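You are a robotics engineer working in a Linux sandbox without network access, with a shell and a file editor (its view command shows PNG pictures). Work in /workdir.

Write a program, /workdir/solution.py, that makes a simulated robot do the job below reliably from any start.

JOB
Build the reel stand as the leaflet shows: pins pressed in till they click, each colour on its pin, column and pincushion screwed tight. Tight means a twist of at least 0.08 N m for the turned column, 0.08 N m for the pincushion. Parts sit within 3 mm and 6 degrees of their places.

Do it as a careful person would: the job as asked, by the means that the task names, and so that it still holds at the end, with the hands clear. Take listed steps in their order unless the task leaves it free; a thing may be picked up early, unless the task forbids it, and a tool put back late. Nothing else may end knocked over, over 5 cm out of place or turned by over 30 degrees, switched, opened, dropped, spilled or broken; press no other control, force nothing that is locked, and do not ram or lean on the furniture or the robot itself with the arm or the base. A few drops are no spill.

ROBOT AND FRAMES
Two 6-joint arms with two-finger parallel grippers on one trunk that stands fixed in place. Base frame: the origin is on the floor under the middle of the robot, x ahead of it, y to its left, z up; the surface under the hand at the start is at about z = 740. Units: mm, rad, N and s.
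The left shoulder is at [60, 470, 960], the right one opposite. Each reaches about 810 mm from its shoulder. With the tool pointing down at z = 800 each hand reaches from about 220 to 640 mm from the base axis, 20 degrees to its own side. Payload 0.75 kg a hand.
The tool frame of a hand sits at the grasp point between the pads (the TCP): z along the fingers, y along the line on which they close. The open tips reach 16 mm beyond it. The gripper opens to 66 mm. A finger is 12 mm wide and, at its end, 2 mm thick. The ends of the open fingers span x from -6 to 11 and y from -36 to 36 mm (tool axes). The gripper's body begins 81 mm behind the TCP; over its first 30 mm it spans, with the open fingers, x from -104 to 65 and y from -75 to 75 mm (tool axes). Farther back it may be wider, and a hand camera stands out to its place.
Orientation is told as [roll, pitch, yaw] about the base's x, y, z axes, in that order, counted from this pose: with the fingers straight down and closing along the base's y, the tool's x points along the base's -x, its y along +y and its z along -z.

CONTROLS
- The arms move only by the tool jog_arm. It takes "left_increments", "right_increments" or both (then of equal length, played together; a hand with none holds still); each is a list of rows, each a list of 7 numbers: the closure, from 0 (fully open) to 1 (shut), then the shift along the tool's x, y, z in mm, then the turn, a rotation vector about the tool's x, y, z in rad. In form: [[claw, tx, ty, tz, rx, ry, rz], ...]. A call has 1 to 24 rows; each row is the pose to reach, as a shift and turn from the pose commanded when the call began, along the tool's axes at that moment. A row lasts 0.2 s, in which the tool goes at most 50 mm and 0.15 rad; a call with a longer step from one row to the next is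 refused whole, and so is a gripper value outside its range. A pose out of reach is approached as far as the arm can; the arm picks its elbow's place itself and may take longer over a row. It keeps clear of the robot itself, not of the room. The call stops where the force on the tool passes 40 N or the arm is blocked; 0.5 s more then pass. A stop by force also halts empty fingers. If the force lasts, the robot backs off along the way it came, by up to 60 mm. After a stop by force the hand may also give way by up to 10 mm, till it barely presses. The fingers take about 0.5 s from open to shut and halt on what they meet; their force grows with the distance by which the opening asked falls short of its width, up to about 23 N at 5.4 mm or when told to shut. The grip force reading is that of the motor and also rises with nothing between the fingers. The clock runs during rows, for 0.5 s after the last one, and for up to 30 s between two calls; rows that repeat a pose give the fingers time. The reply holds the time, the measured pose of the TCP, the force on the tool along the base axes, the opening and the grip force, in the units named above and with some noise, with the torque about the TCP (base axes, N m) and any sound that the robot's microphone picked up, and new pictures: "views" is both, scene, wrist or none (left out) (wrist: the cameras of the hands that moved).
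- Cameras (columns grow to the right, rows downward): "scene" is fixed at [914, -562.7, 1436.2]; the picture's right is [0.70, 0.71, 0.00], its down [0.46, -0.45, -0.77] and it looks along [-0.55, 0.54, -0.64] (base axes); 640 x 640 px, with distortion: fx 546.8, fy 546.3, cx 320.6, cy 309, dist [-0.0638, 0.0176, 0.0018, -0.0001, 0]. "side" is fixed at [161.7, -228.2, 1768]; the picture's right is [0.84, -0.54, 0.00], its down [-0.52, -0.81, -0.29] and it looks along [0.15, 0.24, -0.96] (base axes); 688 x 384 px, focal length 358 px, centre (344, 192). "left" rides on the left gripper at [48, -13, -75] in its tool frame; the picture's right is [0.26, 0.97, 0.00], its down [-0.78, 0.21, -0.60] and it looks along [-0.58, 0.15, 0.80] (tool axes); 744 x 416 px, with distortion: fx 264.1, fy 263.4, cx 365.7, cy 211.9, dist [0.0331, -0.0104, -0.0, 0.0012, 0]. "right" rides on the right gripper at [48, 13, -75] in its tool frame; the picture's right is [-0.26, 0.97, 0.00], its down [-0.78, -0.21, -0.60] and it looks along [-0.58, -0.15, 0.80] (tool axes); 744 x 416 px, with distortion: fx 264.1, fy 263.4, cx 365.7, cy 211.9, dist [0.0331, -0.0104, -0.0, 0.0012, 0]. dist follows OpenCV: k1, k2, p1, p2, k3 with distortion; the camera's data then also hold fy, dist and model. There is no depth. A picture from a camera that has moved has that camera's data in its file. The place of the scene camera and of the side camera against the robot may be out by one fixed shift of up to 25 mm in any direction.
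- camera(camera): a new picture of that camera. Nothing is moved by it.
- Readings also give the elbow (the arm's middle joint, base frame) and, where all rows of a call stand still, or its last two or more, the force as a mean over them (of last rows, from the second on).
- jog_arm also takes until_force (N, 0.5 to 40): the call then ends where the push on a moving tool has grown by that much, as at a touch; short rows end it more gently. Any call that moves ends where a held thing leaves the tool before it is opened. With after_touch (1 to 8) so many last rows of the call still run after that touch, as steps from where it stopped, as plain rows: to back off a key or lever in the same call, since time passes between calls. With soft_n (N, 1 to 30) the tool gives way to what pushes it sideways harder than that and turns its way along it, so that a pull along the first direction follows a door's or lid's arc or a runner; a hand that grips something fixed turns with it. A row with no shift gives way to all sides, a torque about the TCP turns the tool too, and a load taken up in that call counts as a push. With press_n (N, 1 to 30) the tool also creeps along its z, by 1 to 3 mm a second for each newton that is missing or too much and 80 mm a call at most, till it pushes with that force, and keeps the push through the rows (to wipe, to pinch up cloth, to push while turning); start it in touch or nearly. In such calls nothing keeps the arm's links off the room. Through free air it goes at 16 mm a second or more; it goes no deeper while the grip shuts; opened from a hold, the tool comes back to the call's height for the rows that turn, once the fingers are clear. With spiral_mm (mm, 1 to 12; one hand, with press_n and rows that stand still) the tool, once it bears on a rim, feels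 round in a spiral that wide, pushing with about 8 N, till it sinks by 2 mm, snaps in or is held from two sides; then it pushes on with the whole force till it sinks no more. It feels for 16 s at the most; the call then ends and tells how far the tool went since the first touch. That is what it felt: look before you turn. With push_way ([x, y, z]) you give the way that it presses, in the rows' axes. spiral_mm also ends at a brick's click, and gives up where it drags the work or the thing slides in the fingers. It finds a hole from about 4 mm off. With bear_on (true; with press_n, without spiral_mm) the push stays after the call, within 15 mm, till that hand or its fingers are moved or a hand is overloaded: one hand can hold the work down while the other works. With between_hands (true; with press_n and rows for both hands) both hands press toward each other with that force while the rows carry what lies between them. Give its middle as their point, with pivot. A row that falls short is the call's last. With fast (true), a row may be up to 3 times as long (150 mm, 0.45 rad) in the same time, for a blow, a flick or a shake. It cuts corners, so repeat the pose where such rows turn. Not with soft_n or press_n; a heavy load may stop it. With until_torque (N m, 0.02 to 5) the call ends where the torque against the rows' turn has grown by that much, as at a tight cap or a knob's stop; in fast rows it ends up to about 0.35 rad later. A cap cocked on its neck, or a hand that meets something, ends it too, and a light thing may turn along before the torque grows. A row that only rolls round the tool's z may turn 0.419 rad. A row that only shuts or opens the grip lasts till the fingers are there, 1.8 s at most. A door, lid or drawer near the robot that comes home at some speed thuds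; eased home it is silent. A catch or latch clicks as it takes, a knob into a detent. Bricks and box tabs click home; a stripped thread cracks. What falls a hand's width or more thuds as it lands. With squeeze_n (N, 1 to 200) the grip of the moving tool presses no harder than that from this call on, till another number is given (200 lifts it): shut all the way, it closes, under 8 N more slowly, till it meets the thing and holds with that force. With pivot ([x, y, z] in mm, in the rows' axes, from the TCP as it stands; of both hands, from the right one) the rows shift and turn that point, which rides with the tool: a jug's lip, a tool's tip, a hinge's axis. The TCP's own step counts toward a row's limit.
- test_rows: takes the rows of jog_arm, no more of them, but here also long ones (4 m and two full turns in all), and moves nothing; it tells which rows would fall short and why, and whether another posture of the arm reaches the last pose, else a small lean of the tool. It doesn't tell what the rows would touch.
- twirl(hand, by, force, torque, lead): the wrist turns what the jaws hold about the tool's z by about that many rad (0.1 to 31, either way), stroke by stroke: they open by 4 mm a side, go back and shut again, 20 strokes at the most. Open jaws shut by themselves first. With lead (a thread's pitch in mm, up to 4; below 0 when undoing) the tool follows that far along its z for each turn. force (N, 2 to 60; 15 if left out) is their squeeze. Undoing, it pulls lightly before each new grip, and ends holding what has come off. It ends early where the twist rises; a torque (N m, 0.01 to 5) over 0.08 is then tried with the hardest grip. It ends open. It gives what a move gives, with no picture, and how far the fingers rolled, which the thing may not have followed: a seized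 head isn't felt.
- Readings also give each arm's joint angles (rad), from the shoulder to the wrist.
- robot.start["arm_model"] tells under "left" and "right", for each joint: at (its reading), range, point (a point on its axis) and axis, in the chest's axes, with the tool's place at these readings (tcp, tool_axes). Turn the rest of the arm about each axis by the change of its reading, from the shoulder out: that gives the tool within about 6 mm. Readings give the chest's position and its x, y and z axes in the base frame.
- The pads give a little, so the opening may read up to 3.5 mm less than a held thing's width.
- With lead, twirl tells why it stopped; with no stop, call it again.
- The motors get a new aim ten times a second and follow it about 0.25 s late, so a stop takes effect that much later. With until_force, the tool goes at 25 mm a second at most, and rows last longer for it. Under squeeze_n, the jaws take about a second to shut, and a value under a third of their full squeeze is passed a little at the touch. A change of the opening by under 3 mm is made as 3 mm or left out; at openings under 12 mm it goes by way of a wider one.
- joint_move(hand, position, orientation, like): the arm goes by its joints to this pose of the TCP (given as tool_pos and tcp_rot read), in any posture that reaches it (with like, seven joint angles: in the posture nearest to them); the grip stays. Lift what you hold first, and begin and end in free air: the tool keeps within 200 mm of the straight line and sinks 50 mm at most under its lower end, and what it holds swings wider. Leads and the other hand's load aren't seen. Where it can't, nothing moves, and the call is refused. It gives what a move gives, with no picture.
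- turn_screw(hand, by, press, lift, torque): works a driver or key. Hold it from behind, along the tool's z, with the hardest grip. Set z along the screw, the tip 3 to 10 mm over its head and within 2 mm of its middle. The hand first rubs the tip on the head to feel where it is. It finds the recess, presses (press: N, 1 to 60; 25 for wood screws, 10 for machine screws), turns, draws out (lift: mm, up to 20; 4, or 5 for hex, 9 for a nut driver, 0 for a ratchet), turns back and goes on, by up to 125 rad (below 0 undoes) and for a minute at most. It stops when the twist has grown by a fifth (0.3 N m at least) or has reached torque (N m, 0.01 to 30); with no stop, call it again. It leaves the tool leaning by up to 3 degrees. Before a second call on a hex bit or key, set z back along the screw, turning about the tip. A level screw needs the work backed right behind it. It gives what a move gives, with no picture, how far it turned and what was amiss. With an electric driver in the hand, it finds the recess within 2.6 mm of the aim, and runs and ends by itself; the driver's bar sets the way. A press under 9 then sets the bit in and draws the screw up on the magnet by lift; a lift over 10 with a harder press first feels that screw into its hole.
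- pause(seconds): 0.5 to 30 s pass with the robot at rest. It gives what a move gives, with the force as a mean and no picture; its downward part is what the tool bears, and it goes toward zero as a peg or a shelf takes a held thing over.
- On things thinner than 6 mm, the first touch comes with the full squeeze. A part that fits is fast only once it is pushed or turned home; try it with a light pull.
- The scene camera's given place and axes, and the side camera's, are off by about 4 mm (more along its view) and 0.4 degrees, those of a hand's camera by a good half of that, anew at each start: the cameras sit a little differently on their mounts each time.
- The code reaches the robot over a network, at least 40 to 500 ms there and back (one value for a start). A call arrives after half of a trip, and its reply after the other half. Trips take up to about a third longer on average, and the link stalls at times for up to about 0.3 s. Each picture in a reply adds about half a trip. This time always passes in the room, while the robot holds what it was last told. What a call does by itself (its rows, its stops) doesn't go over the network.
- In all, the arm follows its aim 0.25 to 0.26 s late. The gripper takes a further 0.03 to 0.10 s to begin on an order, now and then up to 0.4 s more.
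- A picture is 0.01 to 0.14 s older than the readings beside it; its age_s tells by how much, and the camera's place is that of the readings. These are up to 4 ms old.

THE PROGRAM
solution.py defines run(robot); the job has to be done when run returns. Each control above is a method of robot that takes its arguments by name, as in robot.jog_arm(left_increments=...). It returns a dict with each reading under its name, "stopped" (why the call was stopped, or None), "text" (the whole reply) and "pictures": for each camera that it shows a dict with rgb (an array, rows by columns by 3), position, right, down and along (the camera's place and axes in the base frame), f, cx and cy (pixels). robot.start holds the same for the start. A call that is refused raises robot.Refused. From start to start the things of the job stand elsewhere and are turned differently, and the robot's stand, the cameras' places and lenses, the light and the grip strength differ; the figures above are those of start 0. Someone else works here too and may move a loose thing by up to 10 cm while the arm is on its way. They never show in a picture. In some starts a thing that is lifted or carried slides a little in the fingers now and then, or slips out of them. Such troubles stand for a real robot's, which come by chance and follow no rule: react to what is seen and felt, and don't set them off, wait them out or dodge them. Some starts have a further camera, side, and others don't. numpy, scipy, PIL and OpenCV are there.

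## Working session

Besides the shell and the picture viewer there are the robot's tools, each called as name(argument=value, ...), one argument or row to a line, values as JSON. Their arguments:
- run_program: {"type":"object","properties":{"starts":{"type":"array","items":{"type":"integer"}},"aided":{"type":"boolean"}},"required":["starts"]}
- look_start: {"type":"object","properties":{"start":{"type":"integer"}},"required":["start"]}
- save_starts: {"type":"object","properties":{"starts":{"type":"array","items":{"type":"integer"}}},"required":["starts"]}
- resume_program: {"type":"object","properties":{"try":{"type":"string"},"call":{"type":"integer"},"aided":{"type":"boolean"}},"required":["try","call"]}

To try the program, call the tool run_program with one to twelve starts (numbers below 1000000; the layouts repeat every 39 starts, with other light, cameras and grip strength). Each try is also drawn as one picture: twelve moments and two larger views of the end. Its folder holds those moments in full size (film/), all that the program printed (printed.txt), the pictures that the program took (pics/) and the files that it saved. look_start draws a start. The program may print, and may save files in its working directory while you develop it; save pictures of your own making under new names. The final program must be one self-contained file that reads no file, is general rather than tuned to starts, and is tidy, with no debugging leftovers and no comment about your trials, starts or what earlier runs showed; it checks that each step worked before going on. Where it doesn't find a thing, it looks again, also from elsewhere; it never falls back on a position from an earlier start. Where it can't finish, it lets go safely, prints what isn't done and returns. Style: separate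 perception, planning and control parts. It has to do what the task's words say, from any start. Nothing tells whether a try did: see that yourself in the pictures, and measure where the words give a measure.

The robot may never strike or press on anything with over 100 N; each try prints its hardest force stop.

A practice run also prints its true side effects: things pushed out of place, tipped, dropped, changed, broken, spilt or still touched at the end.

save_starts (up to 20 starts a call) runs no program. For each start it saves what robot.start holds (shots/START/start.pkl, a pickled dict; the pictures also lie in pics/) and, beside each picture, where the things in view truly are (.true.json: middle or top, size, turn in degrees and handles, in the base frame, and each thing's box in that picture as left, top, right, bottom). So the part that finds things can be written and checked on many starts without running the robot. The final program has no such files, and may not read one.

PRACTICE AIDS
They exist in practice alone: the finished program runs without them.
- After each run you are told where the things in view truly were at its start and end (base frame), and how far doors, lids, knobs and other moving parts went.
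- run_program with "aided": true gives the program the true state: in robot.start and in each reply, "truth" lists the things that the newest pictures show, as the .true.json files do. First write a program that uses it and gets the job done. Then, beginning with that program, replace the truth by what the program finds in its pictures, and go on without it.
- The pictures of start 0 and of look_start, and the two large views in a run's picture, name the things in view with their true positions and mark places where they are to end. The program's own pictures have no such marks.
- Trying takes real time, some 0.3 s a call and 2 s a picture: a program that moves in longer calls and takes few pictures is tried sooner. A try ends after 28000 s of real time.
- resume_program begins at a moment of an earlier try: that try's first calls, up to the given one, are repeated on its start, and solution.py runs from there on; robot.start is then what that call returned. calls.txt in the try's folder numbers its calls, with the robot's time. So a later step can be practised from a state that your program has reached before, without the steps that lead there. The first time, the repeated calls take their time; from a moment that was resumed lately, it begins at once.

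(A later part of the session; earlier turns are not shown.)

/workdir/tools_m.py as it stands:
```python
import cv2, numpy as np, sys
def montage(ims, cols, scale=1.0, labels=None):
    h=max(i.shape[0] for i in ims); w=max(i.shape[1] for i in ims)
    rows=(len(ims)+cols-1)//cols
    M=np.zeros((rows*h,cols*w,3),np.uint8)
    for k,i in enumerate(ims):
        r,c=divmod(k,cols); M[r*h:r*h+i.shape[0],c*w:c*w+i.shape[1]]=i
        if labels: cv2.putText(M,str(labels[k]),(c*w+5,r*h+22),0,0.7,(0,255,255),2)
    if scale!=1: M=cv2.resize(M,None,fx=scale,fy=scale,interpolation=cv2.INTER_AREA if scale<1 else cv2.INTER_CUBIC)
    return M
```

```bash
cd /workdir; cat src/e_control.py; cat dev/hook.py dev/x5.py
```

```text
# ====================================================================================== CONTROL

STIFFNESS = 1000 * np.array([60, 250, 200, 45, 75, 7])      # of the joints, N mm to the radian
ROWS_A_CALL, SHIFT_A_ROW, TURN_A_ROW = 24, 28., .11
STILL = np.zeros(6)


def eased(count):
    """Shares of a way, row by row, that begin and end gently."""
    steps = np.minimum(np.minimum(np.arange(count) / 2 + .4, (np.arange(count)[::-1] + .6) ** 1.5 / 5), 1)
    return np.cumsum(steps) / steps.sum()


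def rows_between(a, b):
    """How many rows it takes from one pose to the other at full pace."""
    twist = twist_between(a, b)
    return max(norm(twist[:3]) / SHIFT_A_ROW, norm(twist[3:]) / TURN_A_ROW)


class Arm:
    """Moves one arm so that its soft joints come to rest where they are wanted.

    q is the posture as read, wanted the one last asked for, and aim what the motors are told for it.
    latched tells whether the last catch that was heard during its moves took or let go.
    """

    def __init__(self, robot, name, board):
        self.robot, self.name, self.side, start = robot, name, 1 if name == 'right' else -1, robot.start
        chest = pose(np.transpose(start['chest axes']), start['chest position'])
        self.shoulder = chest @ shift(*start['arm_model'][name]['point'][1])
        self.calibration = Calibration(inv(board) @ self.shoulder, self.side)
        self.claw, self.load, self.in_hand = 0., None, None
        self.trim, self.arrivals, self.latched = np.zeros(6), 0, None
        self._read(start)
        self.aim = self.wanted = self.q

    def _read(self, reply):
        R = Rotation.from_euler('xyz', reply[self.name + '_tcp_rot']).as_matrix() @ DOWN
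        self.reply, self.opening = reply, reply[self.name + '_opening']
        rough = np.delete(reply[self.name + '_joint angles'], 2) * (self.side, 1, 1, self.side, 1, self.side)
        fine = inverse(inv(self.shoulder) @ pose(R, reply[self.name + '_tool_pos']))
        self.q = fine if np.abs(fine - rough).max() < .02 else rough
        for sound in re.findall('snap|click|pop', str(reply.get('heard'))):
            self.latched = sound != 'pop'

    @property
    def tool(self):
        return self.calibration.tool(self.q)

    @property
    def wanted_tool(self):
        return self.calibration.tool(self.wanted)

    @property
    def lag(self):
        """How far the pads are above where they are wanted."""
        return (self.tool - self.wanted_tool)[2] @ np.r_[PAD, 1]

    @property
    def twist(self):
        """The torque, in N m, that resists a clockwise turn about the vertical."""
        return self.reply[self.name + '_ft_torque'][2]

    def call(self, control, **arguments):
        try:
            self._read(getattr(self.robot, control)(**arguments))
        except self.robot.Refused as refusal:
            raise Trouble(f'the {self.name} arm refused: {refusal}')

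    def aim_for(self, q, way=STILL):
        """The aim that brings each joint to rest at q after moving up (1), down (-1) or not at all (0)."""
        reach = norm(forward(q)[0][:2, 3]) / 1000
        sag, friction = [0, .042 * reach, .006, 0, .002, 0], [.004, .024 * reach, .004, .001, .002, .003]
        return q - sag + way * friction + self.trim

    def set_posture(self, q):
        """Goes to q by the robot's own planning, which also tells what pose is commanded."""
        T = self.shoulder @ forward(self.aim_for(q))[0]
        self.call('joint_move', hand=self.name, position=T[:3, 3].tolist(),
                  orientation=Rotation.from_matrix(T[:3, :3] @ DOWN).as_euler('xyz').tolist())
        self.wanted, self.aim = q, self.aim_for(q)

    def send(self, aims, claws=None, look=False, **options):
        """Plays the joint aims, a row each, or more where one is too far from the last."""
        rows, before = [], self.aim
        for aim, claw in zip(aims, [self.claw] * len(aims) if claws is None else claws):
            count = int(rows_between(forward(before)[0], forward(aim)[0]) / 1.3) + 1
            rows += [(claw, between) for between in np.linspace(before, aim, count + 1)[1:]]
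            before = aim
        while rows:
            now, rows = rows[:ROWS_A_CALL], rows[ROWS_A_CALL:]
            steps = [(claw, inv(forward(self.aim)[0]) @ forward(aim)[0]) for claw, aim in now]
            steps = [np.r_[claw, T[:3, 3], rotvec(T[:3, :3])].tolist() for claw, T in steps]
            self.call('jog_arm', **{self.name + '_increments': steps}, views='wrist' if look and not rows else 'none',
                      **options)
            self.claw, self.aim = now[-1]
            if self.reply['stopped']:
                self.aim = self.wanted = self.q
                raise Trouble(f'the {self.name} arm was stopped: {self.reply["stopped"]}')

    def follow(self, path, look=False):
        """Moves through the postures of path, taking up each joint's play before it turns back."""
        path = np.vstack([self.wanted, path])
        ways = np.sign(np.diff(path, axis=0)) * (np.abs(np.diff(path, axis=0)) > 1e-5)
        ways[:, np.ptp(path, axis=0) < 1e-3] = 0
        self.wanted = path[-1]
        self.send([self.aim_for(q, way) for q, way in zip(path, [ways[0], *ways])], look=look)

    def travel(self, corners, look=False):
        """Moves briskly through the given postures."""
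        self.trim, self.arrivals, self.wanted = np.zeros(6), 0, self.q
        corners = [self.q, *corners]
        dense = np.vstack([np.linspace(p, q, 12) for p, q in zip(corners, corners[1:])])
        poses = [forward(q)[0] for q in dense]
        rows = np.r_[0, np.cumsum([rows_between(a, b) + 1e-9 for a, b in zip(poses, poses[1:])])]
        at = eased(int(rows[-1]) + 4) * rows[-1]
        self.follow(np.transpose([np.interp(at, rows, joint) for joint in dense.T]), look)

    def line(self, tool, pace):
        """Postures on the straight line to this tool pose, about pace mm apart."""
        start = self.wanted_tool
        twist = twist_between(start, tool)
        count = int(max(norm(twist[:3]) / pace, norm(twist[3:]) / .06)) + 3
        return self.checked(self.calibration.joints(np.array([nudge(start, share * twist) for share in eased(count)])))

    def around(self, axis, tool, angles, heights):
        """Postures that carry this tool pose round the vertical through the point axis."""
        path = self.calibration.joints(np.array([shift(*axis + UP * z) @ spin(angle) @ shift(*-axis) @ tool
                                                 for angle, z in zip(angles, heights)]))
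        return self.checked(path)

    def checked(self, path):
        if not np.isfinite(path).all() or np.abs(np.diff(np.vstack([self.wanted, path]), axis=0)).max() > .6:
            raise Trouble(f'the {self.name} arm cannot reach there')
        return path

    def glide(self, tool, look=False, pace=10.):
        self.follow(self.line(tool, pace), look)

    def lower(self, step, expected=False):
        """Goes down by step; tells whether the hand then bears on something, which takes less to tell
        where a touch is expected."""
        lag = self.lag
        self.glide(shift(z=-step) @ self.wanted_tool, pace=2.5)
        return self.lag > 5.5 or self.lag - lag > 2 and (expected or self.lag > 2.6)

    def approach(self, tool, back, look=False):
        """Comes slowly to a tool pose in free air, from that pose shifted by back. Every joint arrives
        from the same side each time, so what it misses by is made up for from then on."""
        end, lead_in = self.calibration.joints(tool), self.line(shift(*back) @ tool, 14)
        way = lead_in[-1] - end
        way = np.where(np.abs(way) < .006, .006, way)
        self.follow(np.vstack([lead_in[:-2], end + np.outer((1, .6, .3, .12, 0), way)]), look)
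        self.arrivals += 1
        self.trim = self.trim - np.clip(self.q - end, -.015, .015) * max(1 / (self.arrivals + .3), .3)

    def hold(self, opening=None, look=False, **options):
        """Stays where it is while the fingers go to this opening."""
        claw = self.claw if opening is None else 1 - opening / FULL_OPENING
        self.send([self.aim] * 2, [claw, claw], look, **options)

    def push(self, force, look=False):
        """Stays in the wanted posture while the pads push with this force."""
        torques = self.calibration.jacobian(self.wanted, carry(self.wanted_tool, PAD))[:3].T @ force
        aim = self.aim_for(self.wanted) + torques / STIFFNESS
        self.send([(self.aim + aim) / 2, aim, aim, aim], look=look)

    def relax(self, opening=None):
        """Stops pushing on what the hand touches, then takes the fingers to this opening."""
        self.wanted = self.q
        aim, claw = self.aim_for(self.q), self.claw if opening is None else 1 - opening / FULL_OPENING
        self.send([aim] * 4, [self.claw] * 2 + [claw] * 2)

    def retreat(self, way):
        """Backs out along the way, as far as the arm reaches, and makes sure of what is commanded."""
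        self.wanted = self.q
        for share in (1, .6, .3):
            if np.isfinite(self.calibration.joints(shift(*share * way) @ self.tool)).all():
                self.glide(shift(*share * way) @ self.tool, pace=8)
                break
        self.set_posture(self.wanted)


# ---- development hook
import pickle, os, sys, time, traceback, copy, builtins
np.set_printoptions(precision=2, suppress=True, linewidth=200)
_LOG = open('dev.log', 'w')
def say(*a):
    builtins.print(*a, file=_LOG, flush=True)
def print(*a):
    say('PRINT', *a); builtins.print(*a)
class Proxy:
    def __init__(s, robot, n=0):
        s.r, s.start, s.Refused, s.n, s.things, s.origin = robot, robot.start, robot.Refused, n, [], None
        s.out = open('calls.pkl', 'wb'); s.note(robot.start); s.first = list(s.things)
    def note(s, r):
        s.last = r
        if r.get('truth'):
            t = r['truth']; s.things = t['things'] if isinstance(t, dict) else t
            s.watch()
            for t in s.things:
                if 'board' in t['name']: s.origin = np.array([t['centre'][0] + 45, t['centre'][1], 746])
    def watch(s):
        pass
    def __getattr__(s, name):
        def call(**k):
            if s.last['time'] > globals().get('TIME_CAP', 3000) or os.path.exists('/workdir/STOP'): raise TimeoutError('cap')
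            r = getattr(s.r, name)(**k); s.n += 1; s.note(r)
            pickle.dump((s.n, name, k, {a: b for a, b in r.items() if a != 'pictures'}), s.out); s.out.flush()
            if r.get('stopped') or r.get('heard'): say(f'#{s.n} {name} !!!', r.get('stopped'), r.get('heard'))
            return r
        return call
    def __reduce__(s): return (type(None), ())
PROXY = None
def START(): return int(os.getcwd().split('start')[-1].split('_')[0])
def true_name(part): return 'reel pin' if part.name.startswith('pin ') else ('large reel' if part.radius > 15 else 'small reel') if 'reel' in part.name else part.name
def true_of(part, things=None):
    ts = [t for t in things or PROXY.things if true_name(part) in t['name']]
    if not ts or PROXY.origin is None: return None
    t = min(ts, key=lambda t: norm(t['centre'] - PROXY.origin - (part.middle if part.T is not None else 0)))
    return t['centre'] - PROXY.origin, t['tilt'], t['yaw']
def versus(part):
    t = true_of(part)
    if t is None or part.T is None: return ''
    return f'err{(part.middle - t[0]).round(1)} tilt {np.degrees(np.arccos(np.clip(part.T[2, 2], -1, 1))):.0f}/{t[1]} yaw {np.degrees(np.arctan2(part.T[1, 0], part.T[0, 0])):.0f}/{t[2]:.0f}'
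def overlay(picture, bodies):
    im = cv2.resize(np.clip(picture.rgb * 1.25, 0, 255).astype(np.uint8)[..., ::-1], None, fx=2, fy=2, interpolation=cv2.INTER_CUBIC)
    for u, v in Edges(picture, bodies).uv: cv2.circle(im, (int((2 * u + .5) * 16), int((2 * v + .5) * 16)), 14, (0, 255, 0), -1, cv2.LINE_AA, 4)
    return im
def snap(scene): return {b.name: (b.T, b.cov) for b in [scene.base, scene.easel] + scene.parts}
_see = Scene.see
def see(self, arm, free=None, ignored=None):
    os.makedirs('see', exist_ok=True); t0 = time.process_time(); tag = f'see/{PROXY.n:04d}'
    while os.path.exists(tag + '.pkl'): tag += 'b'
    pickle.dump(dict(poses=snap(self), cal=arm.calibration.__dict__, q=arm.q, opening=arm.opening, name=arm.name, load=arm.load and arm.load.name,
                     in_hand=arm.in_hand, free={p.name: c for p, c in (free or {}).items()}, fitted={p.name: (h.name, l) for p, (h, l) in self.fitted.items()},
                     shot={a: b for a, b in arm.reply['pictures'][arm.name].items() if a != 'rgb'}), open(tag + '.pkl', 'wb'))
    tool, held, before = arm.tool, arm.in_hand, {p: p.T for p in free or {}}
    picture, r = _see(self, arm, free, ignored)
    o = f'#{PROXY.n} see {arm.name[0]} q{r.quality:.2f} n{sum(r.counts.values()):.0f} tool{twist_between(tool, arm.tool)[:3].round(1)} base{self.base.T[:2, 3].round(1)}'
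    for p in free or {}:
        d = twist_between(held, arm.in_hand) if p is arm.load else twist_between(before[p], p.T)
        o += f' | {p.name} q{r.qualities[p]:.2f} n{r.counts[p]:.0f} d{d[:3].round(1)} {np.degrees(d[3:]).round(1)} z{p.T[2, 3]:.1f} {versus(p)}'
    if arm.load and arm.load not in (free or {}): o += f' | held {versus(arm.load)}'
    say(o)
    return picture, r
Scene.see = see
def others(): return ' '.join(f"{t['name'][-6:]}:{t['yaw']:.0f}" for t in PROXY.things if t['name'][-4:] in ('tier', 'foot', 'lumn', 'hion'))
_follow = Arm.follow
_MOVES = open('moves.pkl', 'wb')
def follow(self, path, look=False, **k):
    q0, trim = self.q, self.trim.copy()
    _follow(self, path, look, **k)
    who = sys._getframe(1)
    while who.f_code.co_name in ('glide', 'lower'): who = who.f_back
    who = who.f_code.co_name
    pickle.dump(dict(n=PROXY.n, name=self.name, q0=q0, path=np.array(path), aim=self.aim, q=self.q, trim=trim, kind=who, load=self.load and self.load.name), _MOVES); _MOVES.flush()
    more = f' twist{self.twist:.2f} {others()}' if who in ('stroke',) else ''
    say(f'#{PROXY.n} t{self.reply["time"]:.0f} {who} {self.name[0]} err{(self.tool - self.calibration.tool(path[-1]))[:3, 3].round(1)} F{np.round(self.reply[self.name + "_contact_force"]).astype(int)} open{self.opening}' + more)
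Arm.follow = follow
def traced(cls, name, tell):
    old = getattr(cls, name)
    def new(self, *a, **k):
        t0 = time.process_time(); r = old(self, *a, **k); say(f'>> {name}', tell(self, r, *a), f'{time.process_time() - t0:.1f}s'); return r
    setattr(cls, name, new)
traced(Handler, 'sink', lambda b, r, arm, place: f'{arm.load.name} miss{r} entry {place.entry:.1f}')
traced(Handler, 'line_up', lambda b, r, arm, place, off: f'miss{b.miss(arm, place.T)} offset{off[:2]}')
traced(Handler, 'plan', lambda b, r, part, goal: f'{part.name} cost {r.cost:.1f} ' + (f'{r.arm.name} pitch {np.degrees(np.arcsin(-r.pick[2, 0])):.0f} to {r.place.T[:3, 3]}' if r.arm else ''))
traced(Handler, 'plan_put', lambda b, r, arm, place: f'cost {r.cost:.1f} pitch {np.degrees(np.arcsin(-r.tool[2, 0])):.0f} arc {np.degrees(r.arc):.0f}')
traced(Handler, 'find', lambda b, r, part: f'{part.name} {part.T is not None and part.middle} {versus(part)}')
_search, _settle = search, settle
def search(part, *a, **k):
    r = _search(part, *a, **k); say('search', part.name, f'{r[0]:.2f}'); return r
def settle(part, *a, **k):
    r = _settle(part, *a, **k)
    if sys._getframe(1).f_code.co_name == 'pick': say('settle', part.name, f'{r[0]:.2f}')
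    return r
_support = support
def support(picture, part, others):
    r = _support(picture, part, others)
    if sys._getframe(1).f_code.co_name == 'sight': say('support', part.name, r and round(r, 2))
    return r
_survey = Handler.survey
def survey(b):
    _survey(b)
    if not os.path.exists('survey.pkl'):
        pickle.dump([{**p.__dict__, 'rgb': np.clip(p.rgb + .5, 0, 255).astype(np.uint8)} for p in b.pictures], open('survey.pkl', 'wb'))
Handler.survey = survey
def checkpoint(b, tag):
    os.makedirs('state', exist_ok=True); objs, ids = [], {}
    def enc(o):
        if isinstance(o, (Body, Lathe, Hull, Place, Arm, Calibration, Scene, Handler)):
            if id(o) not in ids:
                ids[id(o)] = len(objs); objs.append(None)
                objs[ids[id(o)]] = type(o).__name__, {k: enc(v) for k, v in o.__dict__.items() if k not in ('robot', 'reply', 'pictures', 'overview')}
            return ('@obj', ids[id(o)])
        if isinstance(o, dict): return ('@dict', [(enc(k), enc(v)) for k, v in o.items()])
        if isinstance(o, list): return [enc(v) for v in o]
        if isinstance(o, set): return ('@set', [enc(v) for v in o])
        if type(o) is tuple: return ('@tuple', [enc(v) for v in o])
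        return o
    enc(b); pickle.dump((PROXY.n, objs), open(f'state/{tag}.pkl', 'wb')); say(f'CHECKPOINT {tag} call {PROXY.n}')
def restore(path, robot=None):
    n, objs = pickle.load(open(path, 'rb')); made = [globals()[c].__new__(globals()[c]) for c, _ in objs]
    def dec(o):
        if type(o) is tuple: return made[o[1]] if o[0] == '@obj' else {dec(k): dec(v) for k, v in o[1]} if o[0] == '@dict' else {dec(v) for v in o[1]} if o[0] == '@set' else tuple(dec(v) for v in o[1])
        return [dec(v) for v in o] if isinstance(o, list) else o
    for m, (_, d) in zip(made, objs): m.__dict__.update({k: dec(v) for k, v in d.items()})
    b = made[0]; b.robot, b.pictures = PROXY, []
    if PROXY:
        PROXY.n = n
        for a in b.arms: a.robot, a.reply = PROXY, PROXY.start
    return b
_attempt = Builder.attempt
def attempt(b, name, *a):
    try: checkpoint(b, name.replace(' ', '_'))
    except Exception: say(traceback.format_exc())
    say(f'========== {name} t{PROXY.last["time"]:.0f} cpu{time.process_time():.0f}'); return _attempt(b, name, *a)
Builder.attempt = attempt
_recover = Handler.recover
def recover(b):
    say(traceback.format_exc()); return _recover(b)
Handler.recover = recover
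_run = globals().get('run')
def run(robot):
    global PROXY
    PROXY = Proxy(robot)
    try: (globals().get('experiment') or _run)(PROXY)
    except Exception: say(traceback.format_exc()); builtins.print(traceback.format_exc()[-400:])
    say('END cpu', time.process_time(), 't', PROXY.last['time'])
TRIES_AT_A_STEP, TIME_CAP = 3, 1200
def seed(b):
    for part in (b.scene.column, b.scene.thimble, b.scene.tier):
        t = true_of(part, PROXY.first)
        if t and (part.T is None or norm(part.middle - t[0]) > 10):
            say('SEEDED', part.name, t)
            if t[1] < 5: part.T = shift(*t[0] - UP * part.height / 2) @ spin(np.radians(t[2] + 90))
            else:
                picture = max(b.pictures, key=lambda p: p.shows(p.project(t[0])) * p.f / norm(t[0] - p.eye))
                part.T = settle(part, picture, b.scene.known(part), t[0] * (1, 1, 0))[1]; say(versus(part))
def experiment(robot):
    b = Builder(robot); b.begin(); seed(b)
    steps = list(b.steps())
    for step in steps[:9] if START() // 39 % 2 == 0 else steps[4:5] + steps[9:]:
        try: b.attempt(*step)
        except Trouble as t:
            print('GIVEN UP', t)
            if step[0] in ('column', 'upper tier') or b.busy.load: break
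    checkpoint(b, 'end')
    b.travel(b.busy, b.parked(b.busy), look=False)
```

```bash
cd /workdir; cat src/f_job.py
```

```text
# ====================================================================================== THE JOB

PIN_SEAT, COLUMN_SEAT = 16.3, 16.5      # heights of their undersides once they are home
THREAD_PITCH, THREAD_LENGTH = 1., 4.
TRIES_AT_A_HOLE, TRIES_AT_A_STEP = 8, 6
TIGHT = .17                     # N m: the twist that is asked for, on top of the joints' own friction


class Handler:
    """Finds, picks up and puts down the parts. places tells where those sit that are not simply loose."""

    def __init__(self, robot):
        self.robot, self.scene = robot, Scene()
        self.overview = Picture(robot.start['pictures']['scene'])
        board, _ = find_board(self.overview, self.scene.known())
        self.arms = [Arm(robot, name, board) for name in ('left', 'right')]
        self.busy, self.places, self.pictures, self.brought = None, {}, [], set()
        self.lay_out()

    def lay_out(self):
        """The pins' holders, and the places that the leaflet gives the pins and the other parts."""
        scene, base, tier = self.scene, self.scene.base, self.scene.tier
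        self.holders = [Place(scene.board, shift(*at), HOLDER_TOP, 1.1) for at in HOLDERS]
        self.sockets = {colour: Place(base, shift(*socket_at(corner), PIN_SEAT), BOSS_TOP - PIN_SEAT, 1.)
                        for colour, corner in LARGE_REELS.items()}
        rod, shoulder = scene.column.height - SHOULDER_OF_COLUMN, COLUMN_SEAT + SHOULDER_OF_COLUMN
        self.goals = {
            scene.column: Place(base, shift(z=COLUMN_SEAT), STUD_TOP - COLUMN_SEAT, 1.5, screwed=True),
            tier: Place(base, shift(z=shoulder), rod, 1.5),
            scene.thimble: Place(tier, shift(*peg_at(THIMBLE_CORNER), TIER_TOP), WOODEN_PEG_TOP - TIER_TOP, 2.),
            scene.cushion: Place(base, shift(z=shoulder + HUB_TOP), rod - HUB_TOP, 1.5, screwed=True)}
        for colour, corner in LARGE_REELS.items():
            pin_top = PIN_SEAT + scene.pins[0].height
            self.goals[scene.reels[colour]] = Place(base, shift(*socket_at(corner), BOSS_TOP), pin_top - BOSS_TOP)
        for colour, corner in SMALL_REELS.items():
            self.goals[scene.reels[colour]] = Place(tier, shift(*peg_at(corner), TIER_TOP), BRASS_PEG_TOP - TIER_TOP)

    def empty_holes(self):
        return [place for place in [*self.holders, *self.sockets.values()] if place not in self.places.values()]

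    # ----- moving about

    def obstacles(self, *but):
        return surface(self.scene.known(*but))

    @staticmethod
    def parked(arm):
        return inverse(pose(DOWN, (260, 40 * arm.side, 40)))

    def travel(self, arm, q, opening=None, look=True):
        """Takes the arm to a posture, once the other one is out of the way."""
        if self.busy not in (None, arm):
            self.travel(self.busy, self.parked(self.busy), look=False)
        self.busy = arm
        if not np.isfinite(q).all():
            raise Trouble(f'the {arm.name} arm cannot reach there')
        load = arm.load and envelope(arm.load, arm.in_hand)
        corners = plan_path(arm, q, max(arm.opening, opening or 0), self.obstacles(arm.load), load)
        if opening is not None:
            arm.claw = 1 - opening / FULL_OPENING
        arm.travel(corners, look)

    def travel_to(self, arm, tool, opening=None):
        self.travel(arm, arm.calibration.joints(tool), opening)

    # ----- finding the parts

    def view(self, target, distance, arms=None, avoid=()):
        """Takes a picture of the target with the hand that does it most easily."""
        plans = [(*plan_view(arm, np.array(target, float), distance, self.obstacles(), avoid), arm)
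                 for arm in arms or self.arms]
        cost, q, arm = min(plans, key=lambda plan: plan[0] + .7 * (plan[2] is not self.busy))
        if np.isfinite(cost):
            self.travel(arm, q, FULL_OPENING)
            self.pictures.append(self.scene.see(arm)[0])

    def survey(self):
        """Looks all over the mat with both hands and the fixed camera."""
        self.pictures = []
        for arm in self.arms:
            for x, y, distance in ((-40, 60, 290), (-130, 130, 250), (-130, 310, 250), (20, 260, 270)):
                self.view((x, -arm.side * y, 0), distance, [arm])
        self.pictures.append(self.overview)

    def begin(self):
        for arm in self.arms:
            picture = Picture(self.robot.start['pictures'][arm.name])
            arm.calibration.mount, _ = measure_mount(picture, arm.calibration.mount, arm.opening)
            arm.set_posture(self.parked(arm))
        self.survey()
        self.scene.easel.T = find_easel(self.pictures)
        for part in self.scene.parts:
            self.find(part)

    def find(self, part):
        """Searches the pictures at hand for a missing part: in the places made for it, then all over."""
        if part.T is None:
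            others, options = self.scene.known(part), []
            seats = self.empty_holes() if part.slim else [self.goals[part]] if part in self.brought else []
            for seat in seats:
                part.T = seat.T
                options.append((agreement(part, self.pictures, others), seat))
            share, seat = max(options, key=lambda option: option[0], default=(0, None))
            if share > .3:
                part.T, self.places[part] = seat.T, seat
            else:
                share, T, _ = search(part, self.pictures, others)
                part.T = T if share > .3 else None
        return part.T is not None

    def lose(self, part):
        if part.T is not None:
            part.last_seen, part.T = part.middle, None
        self.places.pop(part, None)
        self.scene.fitted.pop(part, None)

    def locate(self, part):
        """Looks for a missing part: round where it was, from several sides, and then everywhere."""
        if part.T is None and part.last_seen is not None:
            self.pictures = []
            for distance in (270, 220, 300):
                self.view(part.last_seen * (1, 1, .5), distance, avoid=[picture.eye for picture in self.pictures])
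                if len(self.pictures) > 1 and self.find(part):
                    break
        if part.T is None:
            self.survey()
        if not self.find(part):
            raise Trouble(f'the {part.name} is nowhere to be seen')

    def sight(self, arm, part, cov=None):
        """Measures a part in the hand's newest picture; it is lost if it is not where it should be.
        A pin in a hole can only stand upright there."""
        if part.slim and part in self.places:
            picture, edges_agree = self.scene.see(arm)[0], False
            part.T = self.places[part].T
        else:
            picture, result = self.scene.see(arm, {part: part.cov + spread(.3, .005) if cov is None else cov})
            edges_agree = result.counts[part] < 8 or result.qualities[part] > .25
        share = None if edges_agree else support(picture, part, self.scene.known(part))
        if share is not None and share < .2:
            self.lose(part)
            raise Trouble(f'the {part.name} is not where it was')

    # ----- picking up

    def close_in(self, arm, part, tool_for, tolerance=(1.5, 1., 1.5)):
        """Brings the open fingers round the part; tool_for() gives the pose for that, as now believed."""
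        for _ in range(4):
            tool = tool_for()
            if (np.abs(carry(inv(arm.tool) @ tool, PAD) - PAD) < tolerance).all():
                break
            arm.approach(tool, -14 * tool[:3, 2], look=True)
            self.sight(arm, part)

    def grasp(self, arm, part, look=False):
        arm.hold(0., look)
        if not max(part.grip_width - 7, 2.5) < arm.opening < part.grip_width + 3:
            raise Trouble(f'the fingers missed the {part.name}')

    def pick(self, part, hop):
        arm, scene, opening, place = hop.arm, self.scene, opening_for(part), self.places.get(part)
        self.travel_to(arm, hop.pick @ shift(z=-BACK_OFF), opening)
        if place:
            self.sight(arm, part, spread((.3, .3, .3), (.02, .02, .01)))
        else:
            picture, expected = scene.see(arm)[0], part.T
            share, T, cov = settle(part, picture, scene.known(part), part.middle * (1, 1, 0))
            part.T = expected
            if share < .3:
                self.lose(part)
                raise Trouble(f'the {part.name} is not where it was')
            part.T = T
            self.sight(arm, part, cov)
            change = twist_between(hop.seen_at, nearest_equal(part, part.T, hop.seen_at))
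            if norm(change[:3]) > 12 or norm(change[3:]) > .25:
                raise Trouble(f'the {part.name} lies otherwise than it seemed')
        grip = inv(hop.seen_at) @ hop.pick
        self.close_in(arm, part, lambda: off_the_floor(nearest_equal(part, part.T, hop.seen_at) @ grip, opening))
        self.grasp(arm, part, look=True)
        if part.slim:
            scene.see(arm)
        held = inv(arm.tool) @ nearest_equal(part, part.T, hop.seen_at)
        middle = carry(held, UP * part.grip_height) * (1, 0, 1)
        arm.load = part
        arm.in_hand = pose(aligned(held, unit(held[:3, 2] * (1, 0, 1)))[:3, :3], middle) @ shift(z=-part.grip_height)
        if not part.slim:
            self.see_load(arm)
        self.places.pop(part, None)
        scene.fitted.pop(part, None)
        arm.wanted = arm.q
        arm.glide(shift(z=place.entry + 3 if place else 6) @ arm.tool, pace=4)
        arm.glide(shift(z=36) @ arm.wanted_tool, look=True)
        self.see_load(arm)

    # ----- putting down

    def see_load(self, arm, slide=1.5, sway=.04, over_hole=False):
        """Measures how the load sits in the fingers, where it may have slid along its axis and swayed
        between the pads. Over a hole a pin's shiny foot cannot be told from what it mirrors."""
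        part = arm.load
        if self.has_slipped_out(arm):
            raise Trouble(f'the {part.name} slipped out')
        held, across = arm.tool @ arm.in_hand, arm.tool[:3, 1]
        axes = np.c_[np.cross(across, held[:3, 2]), across, held[:3, 2]]
        pivot = carry(arm.tool, PAD) - held[:3, 3]
        if part.slim:
            slip = spread((.15, .15, slide), (.008, sway, .01), axes, pivot)
            self.scene.see(arm, {part: slip}, part.skin[part.skin[:, 2] < 12] if over_hole else None)
        else:
            self.scene.see(arm, {part: spread((1, .25, 1.5), (.015, .04, .015), axes, pivot)})

    @staticmethod
    def has_slipped_out(arm):
        return arm.opening < max(arm.load.grip_width - 8, 2.5)

    @staticmethod
    def miss(arm, T):
        """How far the load's underside is from that of the pose T."""
        return (arm.tool @ arm.in_hand)[:3, 3] - T[:3, 3]

    @staticmethod
    def tool_for(arm, T):
        """The tool pose, nearest to the present one, that has the load at T."""
        return nearest_equal(arm.load, T, arm.tool @ arm.in_hand) @ inv(arm.in_hand)

    def plan_put(self, arm, place):
        return Station(arm.load, place, [arm], self.obstacles(arm.load), arm.in_hand).check().best()

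    def line_up(self, arm, place, offset):
        """Brings the load to just over its place, aside by the offset."""
        for k in range(6):
            tool = self.tool_for(arm, shift(*offset + UP * (place.entry + 3)) @ place.T)
            arm.approach(tool, 13 * UP, look=k == 0)
            if k == 0:
                self.see_load(arm, .3, .002, over_hole=True)
            aside = norm((self.miss(arm, place.T) - offset)[:2])
            if aside < .55 * place.capture ** .7 * max(1, k - 1):
                return
        raise Trouble(f'the {arm.load.name} cannot be brought over its place')

    def sink(self, arm, place):
        """Lowers the load till something bears it; gives how far from its seat it then is."""
        while True:
            before = self.miss(arm, place.T)
            free_run = 4 < before[2] < place.entry - 4.5 and not place.screwed and arm.lag < 2
            borne = arm.lower(np.clip(before[2] - 2.5, 3, 9) if free_run else 3, expected=before[2] < 1.5)
            if borne or before[2] < -8:
                return np.r_[before[:2], self.miss(arm, place.T)[2]]

    def put(self, arm, place):
        """Brings the load to its place and lowers it into it; gives how it is then held."""
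        hold, groping = self.plan_put(arm, place), Groping(place.capture)
        if not np.isfinite(hold.cost):
            raise Trouble(f'the {arm.load.name} cannot be put there as it is held')
        self.travel_to(arm, shift(z=place.entry + HEADROOM) @ hold.tool)
        self.see_load(arm, 2, .004, over_hole=True)
        if place is self.goals.get(arm.load):
            self.brought.add(arm.load)
        for _ in range(TRIES_AT_A_HOLE):
            self.line_up(arm, place, groping.next)
            miss = self.sink(arm, place)
            if miss[2] < (THREAD_LENGTH + 3 if place.screwed else 4.5):
                return hold
            groping.failed_at(miss)
            arm.glide(self.tool_for(arm, shift(z=place.entry + HEADROOM) @ place.T), look=True, pace=6)
            self.see_load(arm, .3, .03, over_hole=True)
        raise Trouble(f'the {arm.load.name} does not go in')

    def let_go(self, arm, place):
        part, arm.load = arm.load, None
        part.T = nearest_equal(part, place.T, arm.tool @ arm.in_hand) if place.entry else arm.tool @ arm.in_hand
        if place.entry:
            self.places[part] = place
        arm.relax(opening_for(part))

    def withdraw(self, arm):
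        arm.glide(arm.wanted_tool @ shift(z=-BACK_OFF), look=True)

    def relays(self, part):
        """The places where a part can wait for another grip."""
        return free_spots(part, self.scene.board, self.obstacles(part)) + (self.empty_holes() if part.slim else [])

    def plan(self, part, goal):
        start = self.places.get(part, Place(self.scene.board, part.T))
        relays = [place for place in self.relays(part) if place is not goal]
        return plan_hop(part, start, goal, relays, self.arms, self.obstacles(part))

    def recover(self):
        """After trouble: gets the hand free and empty."""
        arm = self.busy
        part = arm.load
        if part and self.has_slipped_out(arm):
            part.T, arm.load = arm.tool @ arm.in_hand, None
            self.lose(part)
        if not arm.load:
            arm.relax(min(arm.opening + 2 * FINGER_GAP, FULL_OPENING) if arm.claw == 1 else None)
        arm.retreat(50 * UP if arm.load else -BACK_OFF * arm.tool[:3, 2])
        if arm.load:
            places = sorted(self.relays(part), key=lambda place: norm(place.T[:3, 3] - arm.tool[:3, 3]))
            for place in places:
                if np.isfinite(self.plan_put(arm, place).cost):
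                    self.put(arm, place)
                    self.let_go(arm, place)
                    return self.withdraw(arm)
            raise Trouble(f'there is nowhere to put the {part.name} down')


class Builder(Handler):
    """Does the leaflet's steps and checks each of them."""

    def bring(self, part, goal):
        """Takes the part to the goal, by as many hops as it needs, and leaves the fingers round it."""
        for _ in range(4):
            self.locate(part)
            hop = self.plan(part, goal)
            if not np.isfinite(hop.cost):
                raise Trouble(f'no grip brings the {part.name} to its place')
            self.pick(part, hop)
            hold = self.put(hop.arm, hop.place)
            if hop.place is goal:
                return hold
            self.let_go(hop.arm, hop.place)
            self.withdraw(hop.arm)
        raise Trouble(f'the {part.name} does not get to its place')

    def set_in(self, part, goal):
        """Puts a part in its place, lets go and looks whether it sits there."""
        arm = self.bring(part, goal).arm
        self.let_go(arm, goal)
        self.withdraw(arm)
        self.sight(arm, part, spread((.5, .5, 2), (.02, .02, .05)))
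        if not part.slim:
            self.scene.fix(part, goal.holder)

    def press_home(self, pin, socket):
        """Presses the pin down with the shut fingertips till it clicks."""
        hold = plan_press(carry(pin.T, UP * pin.height), self.arms, self.obstacles(pin))
        arm = hold.arm

        def over(height):
            return pose(hold.tool[:3, :3], carry(pin.T, UP * pin.height) + UP * height) @ shift(*-FINGERTIPS)

        self.travel_to(arm, over(18), 0.)
        self.sight(arm, pin)
        for _ in range(4):
            arm.approach(over(3), 13 * UP)
            if norm((arm.tool - over(3))[:2, 3]) < 1:
                break
        arm.latched = False
        while not arm.lower(3, expected=(arm.tool - over(0))[2, 3] < 1.5) and (arm.tool - over(0))[2, 3] > -5:
            pass
        arm.wanted = arm.q
        for force in range(10, 39, 4):
            if arm.latched or (arm.tool - over(0))[2, 3] < -5:
                break
            arm.push(-UP * force)
        arm.push(np.zeros(3))
        arm.glide(over(25), look=True)
        self.sight(arm, pin)
        if not arm.latched:
            raise Trouble(f'{pin.name} did not click')
        self.scene.fix(pin, socket.holder)

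    def fit_pin(self, socket):
        pin = next((pin for pin, place in self.places.items() if place is socket), None)
        if pin is None:
            spare = [pin for pin in self.scene.pins if pin not in self.scene.fitted]
            for pin in spare:
                self.locate(pin)
            pin = min(spare, key=lambda pin: self.plan(pin, socket).cost)
            self.set_in(pin, socket)
        self.press_home(pin, socket)

    def stroke(self, arm, goal, arc):
        """Turns what the fingers hold clockwise by arc; gives the twist that it then resists with."""
        angles, arm.wanted = eased(int(arc / .11) + 3) * arc, arm.q
        arm.follow(arm.around(goal.T[:3, 3], arm.tool, -angles, -1 - THREAD_PITCH * angles / (2 * np.pi)))
        return arm.twist

    def screw_on(self, part, goal):
        """Sets a part on its thread and turns it, stroke by stroke, till it is down and tight."""
        if self.places.get(part) is not goal:
            hold = self.bring(part, goal)
            self.stroke(hold.arm, goal, hold.arc)
            height = self.miss(hold.arm, goal.T)[2]
            self.let_go(hold.arm, goal)
            part.T = shift(z=height) @ part.T
            self.withdraw(hold.arm)
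        now = Place(goal.holder, inv(goal.holder.T) @ part.T, screwed=True)
        _, arm, tool, arc = Station(part, now, self.arms, self.obstacles(part)).check().best()
        grip, play, tight = inv(now.T) @ tool, spread((.3, .3, .5), (.004, .004, .01)), 0
        self.travel_to(arm, tool @ shift(z=-BACK_OFF), opening_for(part))
        self.sight(arm, part, spread((.5, .5, 2), (.01, .01, .01)))
        for _ in range(int(2 * np.pi * (THREAD_LENGTH + 2) / THREAD_PITCH / arc) + 2):
            self.close_in(arm, part, lambda: nearest_equal(part, part.T, now.T) @ grip, (2.5, 2, 3))
            start = arm.tool
            self.grasp(arm, part)
            twist = self.stroke(arm, goal, arc)
            arm.relax(opening_for(part))
            turned = np.arctan2(*(start[:3, :3] @ arm.tool[:3, :3].T)[1::-1, 0]) % (2 * np.pi)
            angles = turned * (eased(int(turned / .11) + 4) - 1)
            arm.follow(arm.around(goal.T[:3, 3], nearest_equal(part, part.T, now.T) @ grip, angles, 0 * angles), look=True)
            self.sight(arm, part, play)
            tight = tight + 1 if twist > TIGHT and (part.T - goal.T)[2, 3] < 1.5 else 0
            if tight == 2:
                break
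        self.withdraw(arm)
        if tight < 2:
            raise Trouble(f'the {part.name} does not get tight')
        self.scene.fix(part, goal.holder)

    def attempt(self, name, step, *arguments):
        """Does a step, and again after trouble."""
        for _ in range(TRIES_AT_A_STEP):
            try:
                return step(*arguments)
            except Trouble as trouble:
                print(f'{name}: {trouble}')
                self.recover()
        raise Trouble(f'{name} did not work out')

    def steps(self):
        """The leaflet's steps, as (name, method, arguments)."""
        scene = self.scene
        for colour in sorted(LARGE_REELS, key=lambda colour: (-LARGE_REELS[colour][0], LARGE_REELS[colour][1])):
            yield f'pin for the {colour} reel', self.fit_pin, self.sockets[colour]
        large, small = ([scene.reels[colour] for colour in sorted(plan, key=lambda colour: -plan[colour][0])]
                        for plan in (LARGE_REELS, SMALL_REELS))
        for part in (scene.column, *large, scene.tier, *small, scene.thimble, scene.cushion):
            goal = self.goals[part]
            yield part.name, self.screw_on if goal.screwed else self.set_in, part, goal


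def run(robot):
    builder = Builder(robot)
    builder.begin()
    for step in builder.steps():
        builder.attempt(*step)
    builder.travel(builder.busy, builder.parked(builder.busy), look=False)
```

```bash
cd /workdir; ls; ls runs* 2>/dev/null | head -40; cat dev/brief.sh dev/show.sh dev/replay.py dev/common.py dev/v1.py
```

```text
build.sh
dev
mon.sh
pics
runs
shots
solution.py
src
start0
tools_m.py
v
003_start3
004_start0
005_start0
006_start1
006_start13
006_start4
006_start8
007_start12
007_start22
007_start29
007_start3
007_start38
007_start5
008_start1
008_start4
009_start1
009_start4
010_start0
010_start12
011_start12
012_start12
013_start12
013_start129
013_start51
013_start90
014_start12
014_start51
014_start90
015_start0
015_start4
015_start51
015_start64
016_start21
016_start39
016_start4
016_start47
016_start59
016_start64
016_start8
017_start2
#!/bin/bash
# brief.sh RUN...: the main events
for r in "$@"; do echo "## $r"; grep -E "^=====|^PRINT|>> sink|>> plan_put|!!!|SEEDED|^END|^settle|Error" /workdir/runs/$r/dev.log | sed -E 's/ [0-9.]+s$//; s/ entry.*//; s/>> //' | tr '\n' ';' | sed 's/;=====*/\n=/g'; echo; done
#!/bin/bash
# show.sh RUN 'from' 'to' : log between two patterns
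awk "/$2/{on=1} on{print} on&&/$3/&&!/$2/{exit}" /workdir/runs/$1/dev.log | grep -vE "^  |^Traceback|^$|^CHECK|^support|<run_path>|^>> find pin" | sed -E 's/ [0-9.]+s$//; s/ +/ /g; s/\[ /[/g; s/ \]/]/g; s/-0\.([] ])/0\1/g; s/0\.([] ])/0\1/g' | cut -c1-200
exec(open('/workdir/dev/common.py').read())
class Mock(Arm):
    def __init__(s): pass
CALLS={}
def calls_of(run):
    if run not in CALLS: CALLS[run]={c[0]:c[3] for c in stream(f'/workdir/runs/{run}/calls.pkl')}
    return CALLS[run]
PICS={}
def load_see(run,n,tag=''):
    calls=calls_of(run); run=f'/workdir/runs/{run}'
    d=pickle.load(open(f'{run}/see/{n:04d}{tag}.pkl','rb')); sc=Scene()
    by={x.name:x for x in [sc.base,sc.easel]+sc.parts}
    for k,(T,cov) in d['poses'].items(): by[k].T,by[k].cov=T,cov
    sc.fitted={by[k]:(by[h],l) for k,(h,l) in d.get('fitted',{}).items()}; sc.by=by
    a=Mock(); a.calibration=Calibration.__new__(Calibration); a.calibration.__dict__=d['cal']
    a.q,a.opening,a.name,a.in_hand,a.load=d['q'],d['opening'],d['name'],d['in_hand'],by.get(d['load'])
    if n in calls: a.q=readq(calls[n],a.name); a.truth=calls[n].get('truth')
    if run not in PICS: PICS[run]=[(f,json.load(open(f))['position']) for f in sorted(glob.glob(f'{run}/pics/*.json')) if not f.endswith('true.json')]
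    fs=[f for f,p in PICS[run] if f.endswith(a.name+'.json') and np.allclose(p,d['shot']['position'],atol=.06)]
    f=fs[0].replace('.json','.png')
    a.reply=dict(pictures={a.name:dict(d['shot'],rgb=cv2.imread(f)[...,::-1].copy())})
    return sc,a,{by[k]:c for k,c in d['free'].items()}
def sees(run): return sorted({int(os.path.basename(f)[:4]) for f in glob.glob(f'/workdir/runs/{run}/see/*.pkl')})
def overlay(picture,bodies,z=2,box=None,gain=1.3,dots=True,**k):
    im=cv2.resize(np.clip(picture.rgb*gain,0,255).astype(np.uint8)[...,::-1],None,fx=z,fy=z,interpolation=cv2.INTER_CUBIC)
    if dots:
        for u,v in Edges(picture,bodies,**k).uv: cv2.circle(im,(int((z*u+(z-1)/2)*16),int((z*v+(z-1)/2)*16)),14,(0,255,0),-1,cv2.LINE_AA,4)
    return im if box is None else im[max(box[1],0)*z:box[3]*z,max(box[0],0)*z:box[2]*z]
def rendered(picture,bodies,z,box,gain=1.3):
    uv=picture.grid(1/z,box[:2],box[2:]); return np.clip(picture.render(bodies,uv)[2][...,::-1]*gain,0,255).astype(np.uint8)
import os
os.environ['OMP_NUM_THREADS']=os.environ['OPENBLAS_NUM_THREADS']='1'
import sys,pickle,glob,json,time
sys.path.insert(0,'/workdir')
from tools_m import montage
for _f in sorted(glob.glob('/workdir/src/[a-z]_*.py')): exec(compile(open(_f).read(),_f,'exec'))
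np.set_printoptions(precision=1,suppress=True,linewidth=170)
def truth(s):
    th={}
    for f in glob.glob(f'/workdir/shots/{s%39}/pics/*.true.json'):
        for t in json.load(open(f))['things']: th[(t['name'],tuple(t['centre']))]=t
    return list(th.values())
def centre(s):
    b=[t for t in truth(s) if 'board' in t['name']][0]['centre'];return np.array([b[0]+45,b[1],746])
RUNS=[('006_start1',1),('006_start4',4),('006_start8',8),('006_start13',13),('007_start3',3),('007_start5',5),('007_start12',12),('007_start22',22),('007_start29',29),('007_start38',38)]
def stream(path):
    out=[]
    with open(path,'rb') as f:
        while True:
            try: out.append(pickle.load(f))
            except EOFError: return out
def readq(r,h):
    side=1 if h=='right' else -1
    return inverse(pose(Rotation.from_euler('xyz',r[h+'_tcp_rot']).as_matrix()@DOWN,np.array(r[h+'_tool_pos'])-(60,-470*side,960)))
exec(open('/workdir/dev/replay.py').read())
def crop(run,n,name,z=3,half=110,dots=True,tag='',gain=1.4):
    sc,a,free=load_see(run,n,tag); p,r=sc.see(a,free); part=sc.by[name]
    u,v=p.project(part.middle).astype(int); u=int(np.clip(u,half,744-half)); v=int(np.clip(v,half,416-half))
    return overlay(p,sc.known(),z,(u-half,v-half,u+half,v+half),gain,dots)
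if __name__=='__main__':
    ims=[crop(a.split(':')[0],int(a.split(':')[1]),a.split(':')[2].replace('_',' '),half=int((a.split(':')+[110])[3]),z=int(round(330/int((a.split(':')+[110])[3])))) for a in sys.argv[1:]]
    ims=[cv2.resize(i,(640,640),interpolation=cv2.INTER_AREA) for i in ims]
    while len(ims)%2: ims.append(0*ims[0])
    cv2.imwrite('v/a.png',np.vstack([np.hstack(ims[i:i+2]) for i in range(0,len(ims),2)]))
```

View /workdir/start0/pics/000_scene.png

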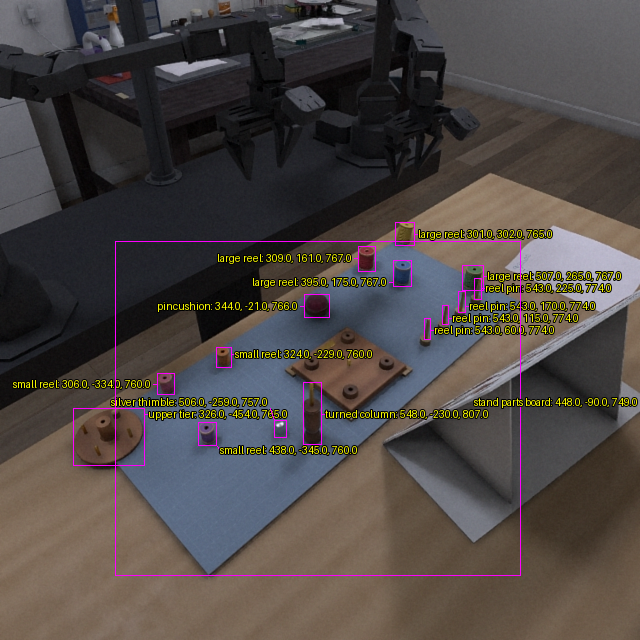

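```bash
cd /workdir; ls runs | tail -9; dev/brief.sh 017_start56
```

```text
016_start8
017_start2
017_start23
017_start42
017_start47
017_start51
017_start56
017_start59
017_start65
## 017_start56
SEEDED thimble (array([ 130., -158.,    3.]), 90, -90.0)
= column t37 cpu20;settle column 0.70;plan_put cost 0.8 pitch 6 arc 240;PRINT column: the column cannot be brought over its place;plan_put cost 0.0 pitch 8 arc 0;plan_put cost 0.0 pitch 8 arc 0;sink column miss[ 0.44 -0.45  3.  ];settle column 0.71;plan_put cost 0.8 pitch 5 arc 240;sink column miss[-0.67 -0.1  13.34];sink column miss[ 0.26 -0.72 13.38];sink column miss[ 1.94  1.83 13.45];sink column miss[ 0.78  0.47 13.69];sink column miss[-0.75  0.78 13.34];sink column miss[-1.06 -2.3  13.52];sink column miss[ 0.62 -1.17 13.36];sink column miss[ 0.46  1.52 13.3 ];PRINT column: the column does not go in;plan_put cost 0.0 pitch 4 arc 0;plan_put cost 0.0 pitch 4 arc 0;sink column miss[ 0.2  -0.06  1.97];settle column 0.70;plan_put cost 0.8 pitch 5 arc 240;sink column miss[ 0.71  0.27 13.03];sink column miss[-0.65 -1.14 13.17];sink column miss[-0.25  1.07 13.01];sink column miss[-0.18 -0.08 13.28];sink column miss[ 1.59 -1.27  5.65]
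= upper tier t512 cpu36;settle upper tier 0.74;plan_put cost 0.0 pitch 5 arc 0;sink upper tier miss[-0.39 -0.26  0.37]
= orange reel t568 cpu39;settle orange reel 0.84;plan_put cost 0.1 pitch -1 arc 0;sink orange reel miss[ 0.44 -0.62 -0.61]
= pink reel t607 cpu42;settle pink reel 0.74;plan_put cost 0.0 pitch 5 arc 0;sink pink reel miss[ 0.21  0.74 -0.51]
= purple reel t648 cpu44;settle purple reel 0.78;plan_put cost 0.0 pitch 5 arc 0;sink purple reel miss[ 1.45 -1.45 -0.03]
= thimble t688 cpu46;settle thimble 0.58;PRINT thimble: the thimble lies otherwise than it seemed;settle thimble 0.42;PRINT thimble: the thimble lies otherwise than it seemed;settle thimble 0.47;PRINT thimble: the thimble lies otherwise than it seemed;PRINT GIVEN UP thimble did not work out
= pincushion t741 cpu67;settle pincushion 0.53;plan_put cost 0.8 pitch 2 arc 240;sink pincushion miss[-1.07  1.09  3.73];#341 jog_arm !!! stopped in row 14 (right hand): the held thing left the tool; the commanded pose is now the measured one None;PRINT pincushion: the right arm was stopped: stopped in row 14 (right hand): the held thing left the tool; the commanded pose is now the measured one;#348 jog_arm !!! stopped in row 22 (right hand): the held thing left the tool; the commanded pose is now the measured one None;PRINT pincushion: the right arm was stopped: stopped in row 22 (right hand): the held thing left the tool; the commanded pose is now the measured one;#355 jog_arm !!! stopped in row 14 (right hand): the held thing left the tool; the commanded pose is now the measured one None;PRINT pincushion: the right arm was stopped: stopped in row 14 (right hand): the held thing left the tool; the commanded pose is now the measured one;PRINT GIVEN UP pincushion did not work out;END cpu 75.326292375 t 1035.9;
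```

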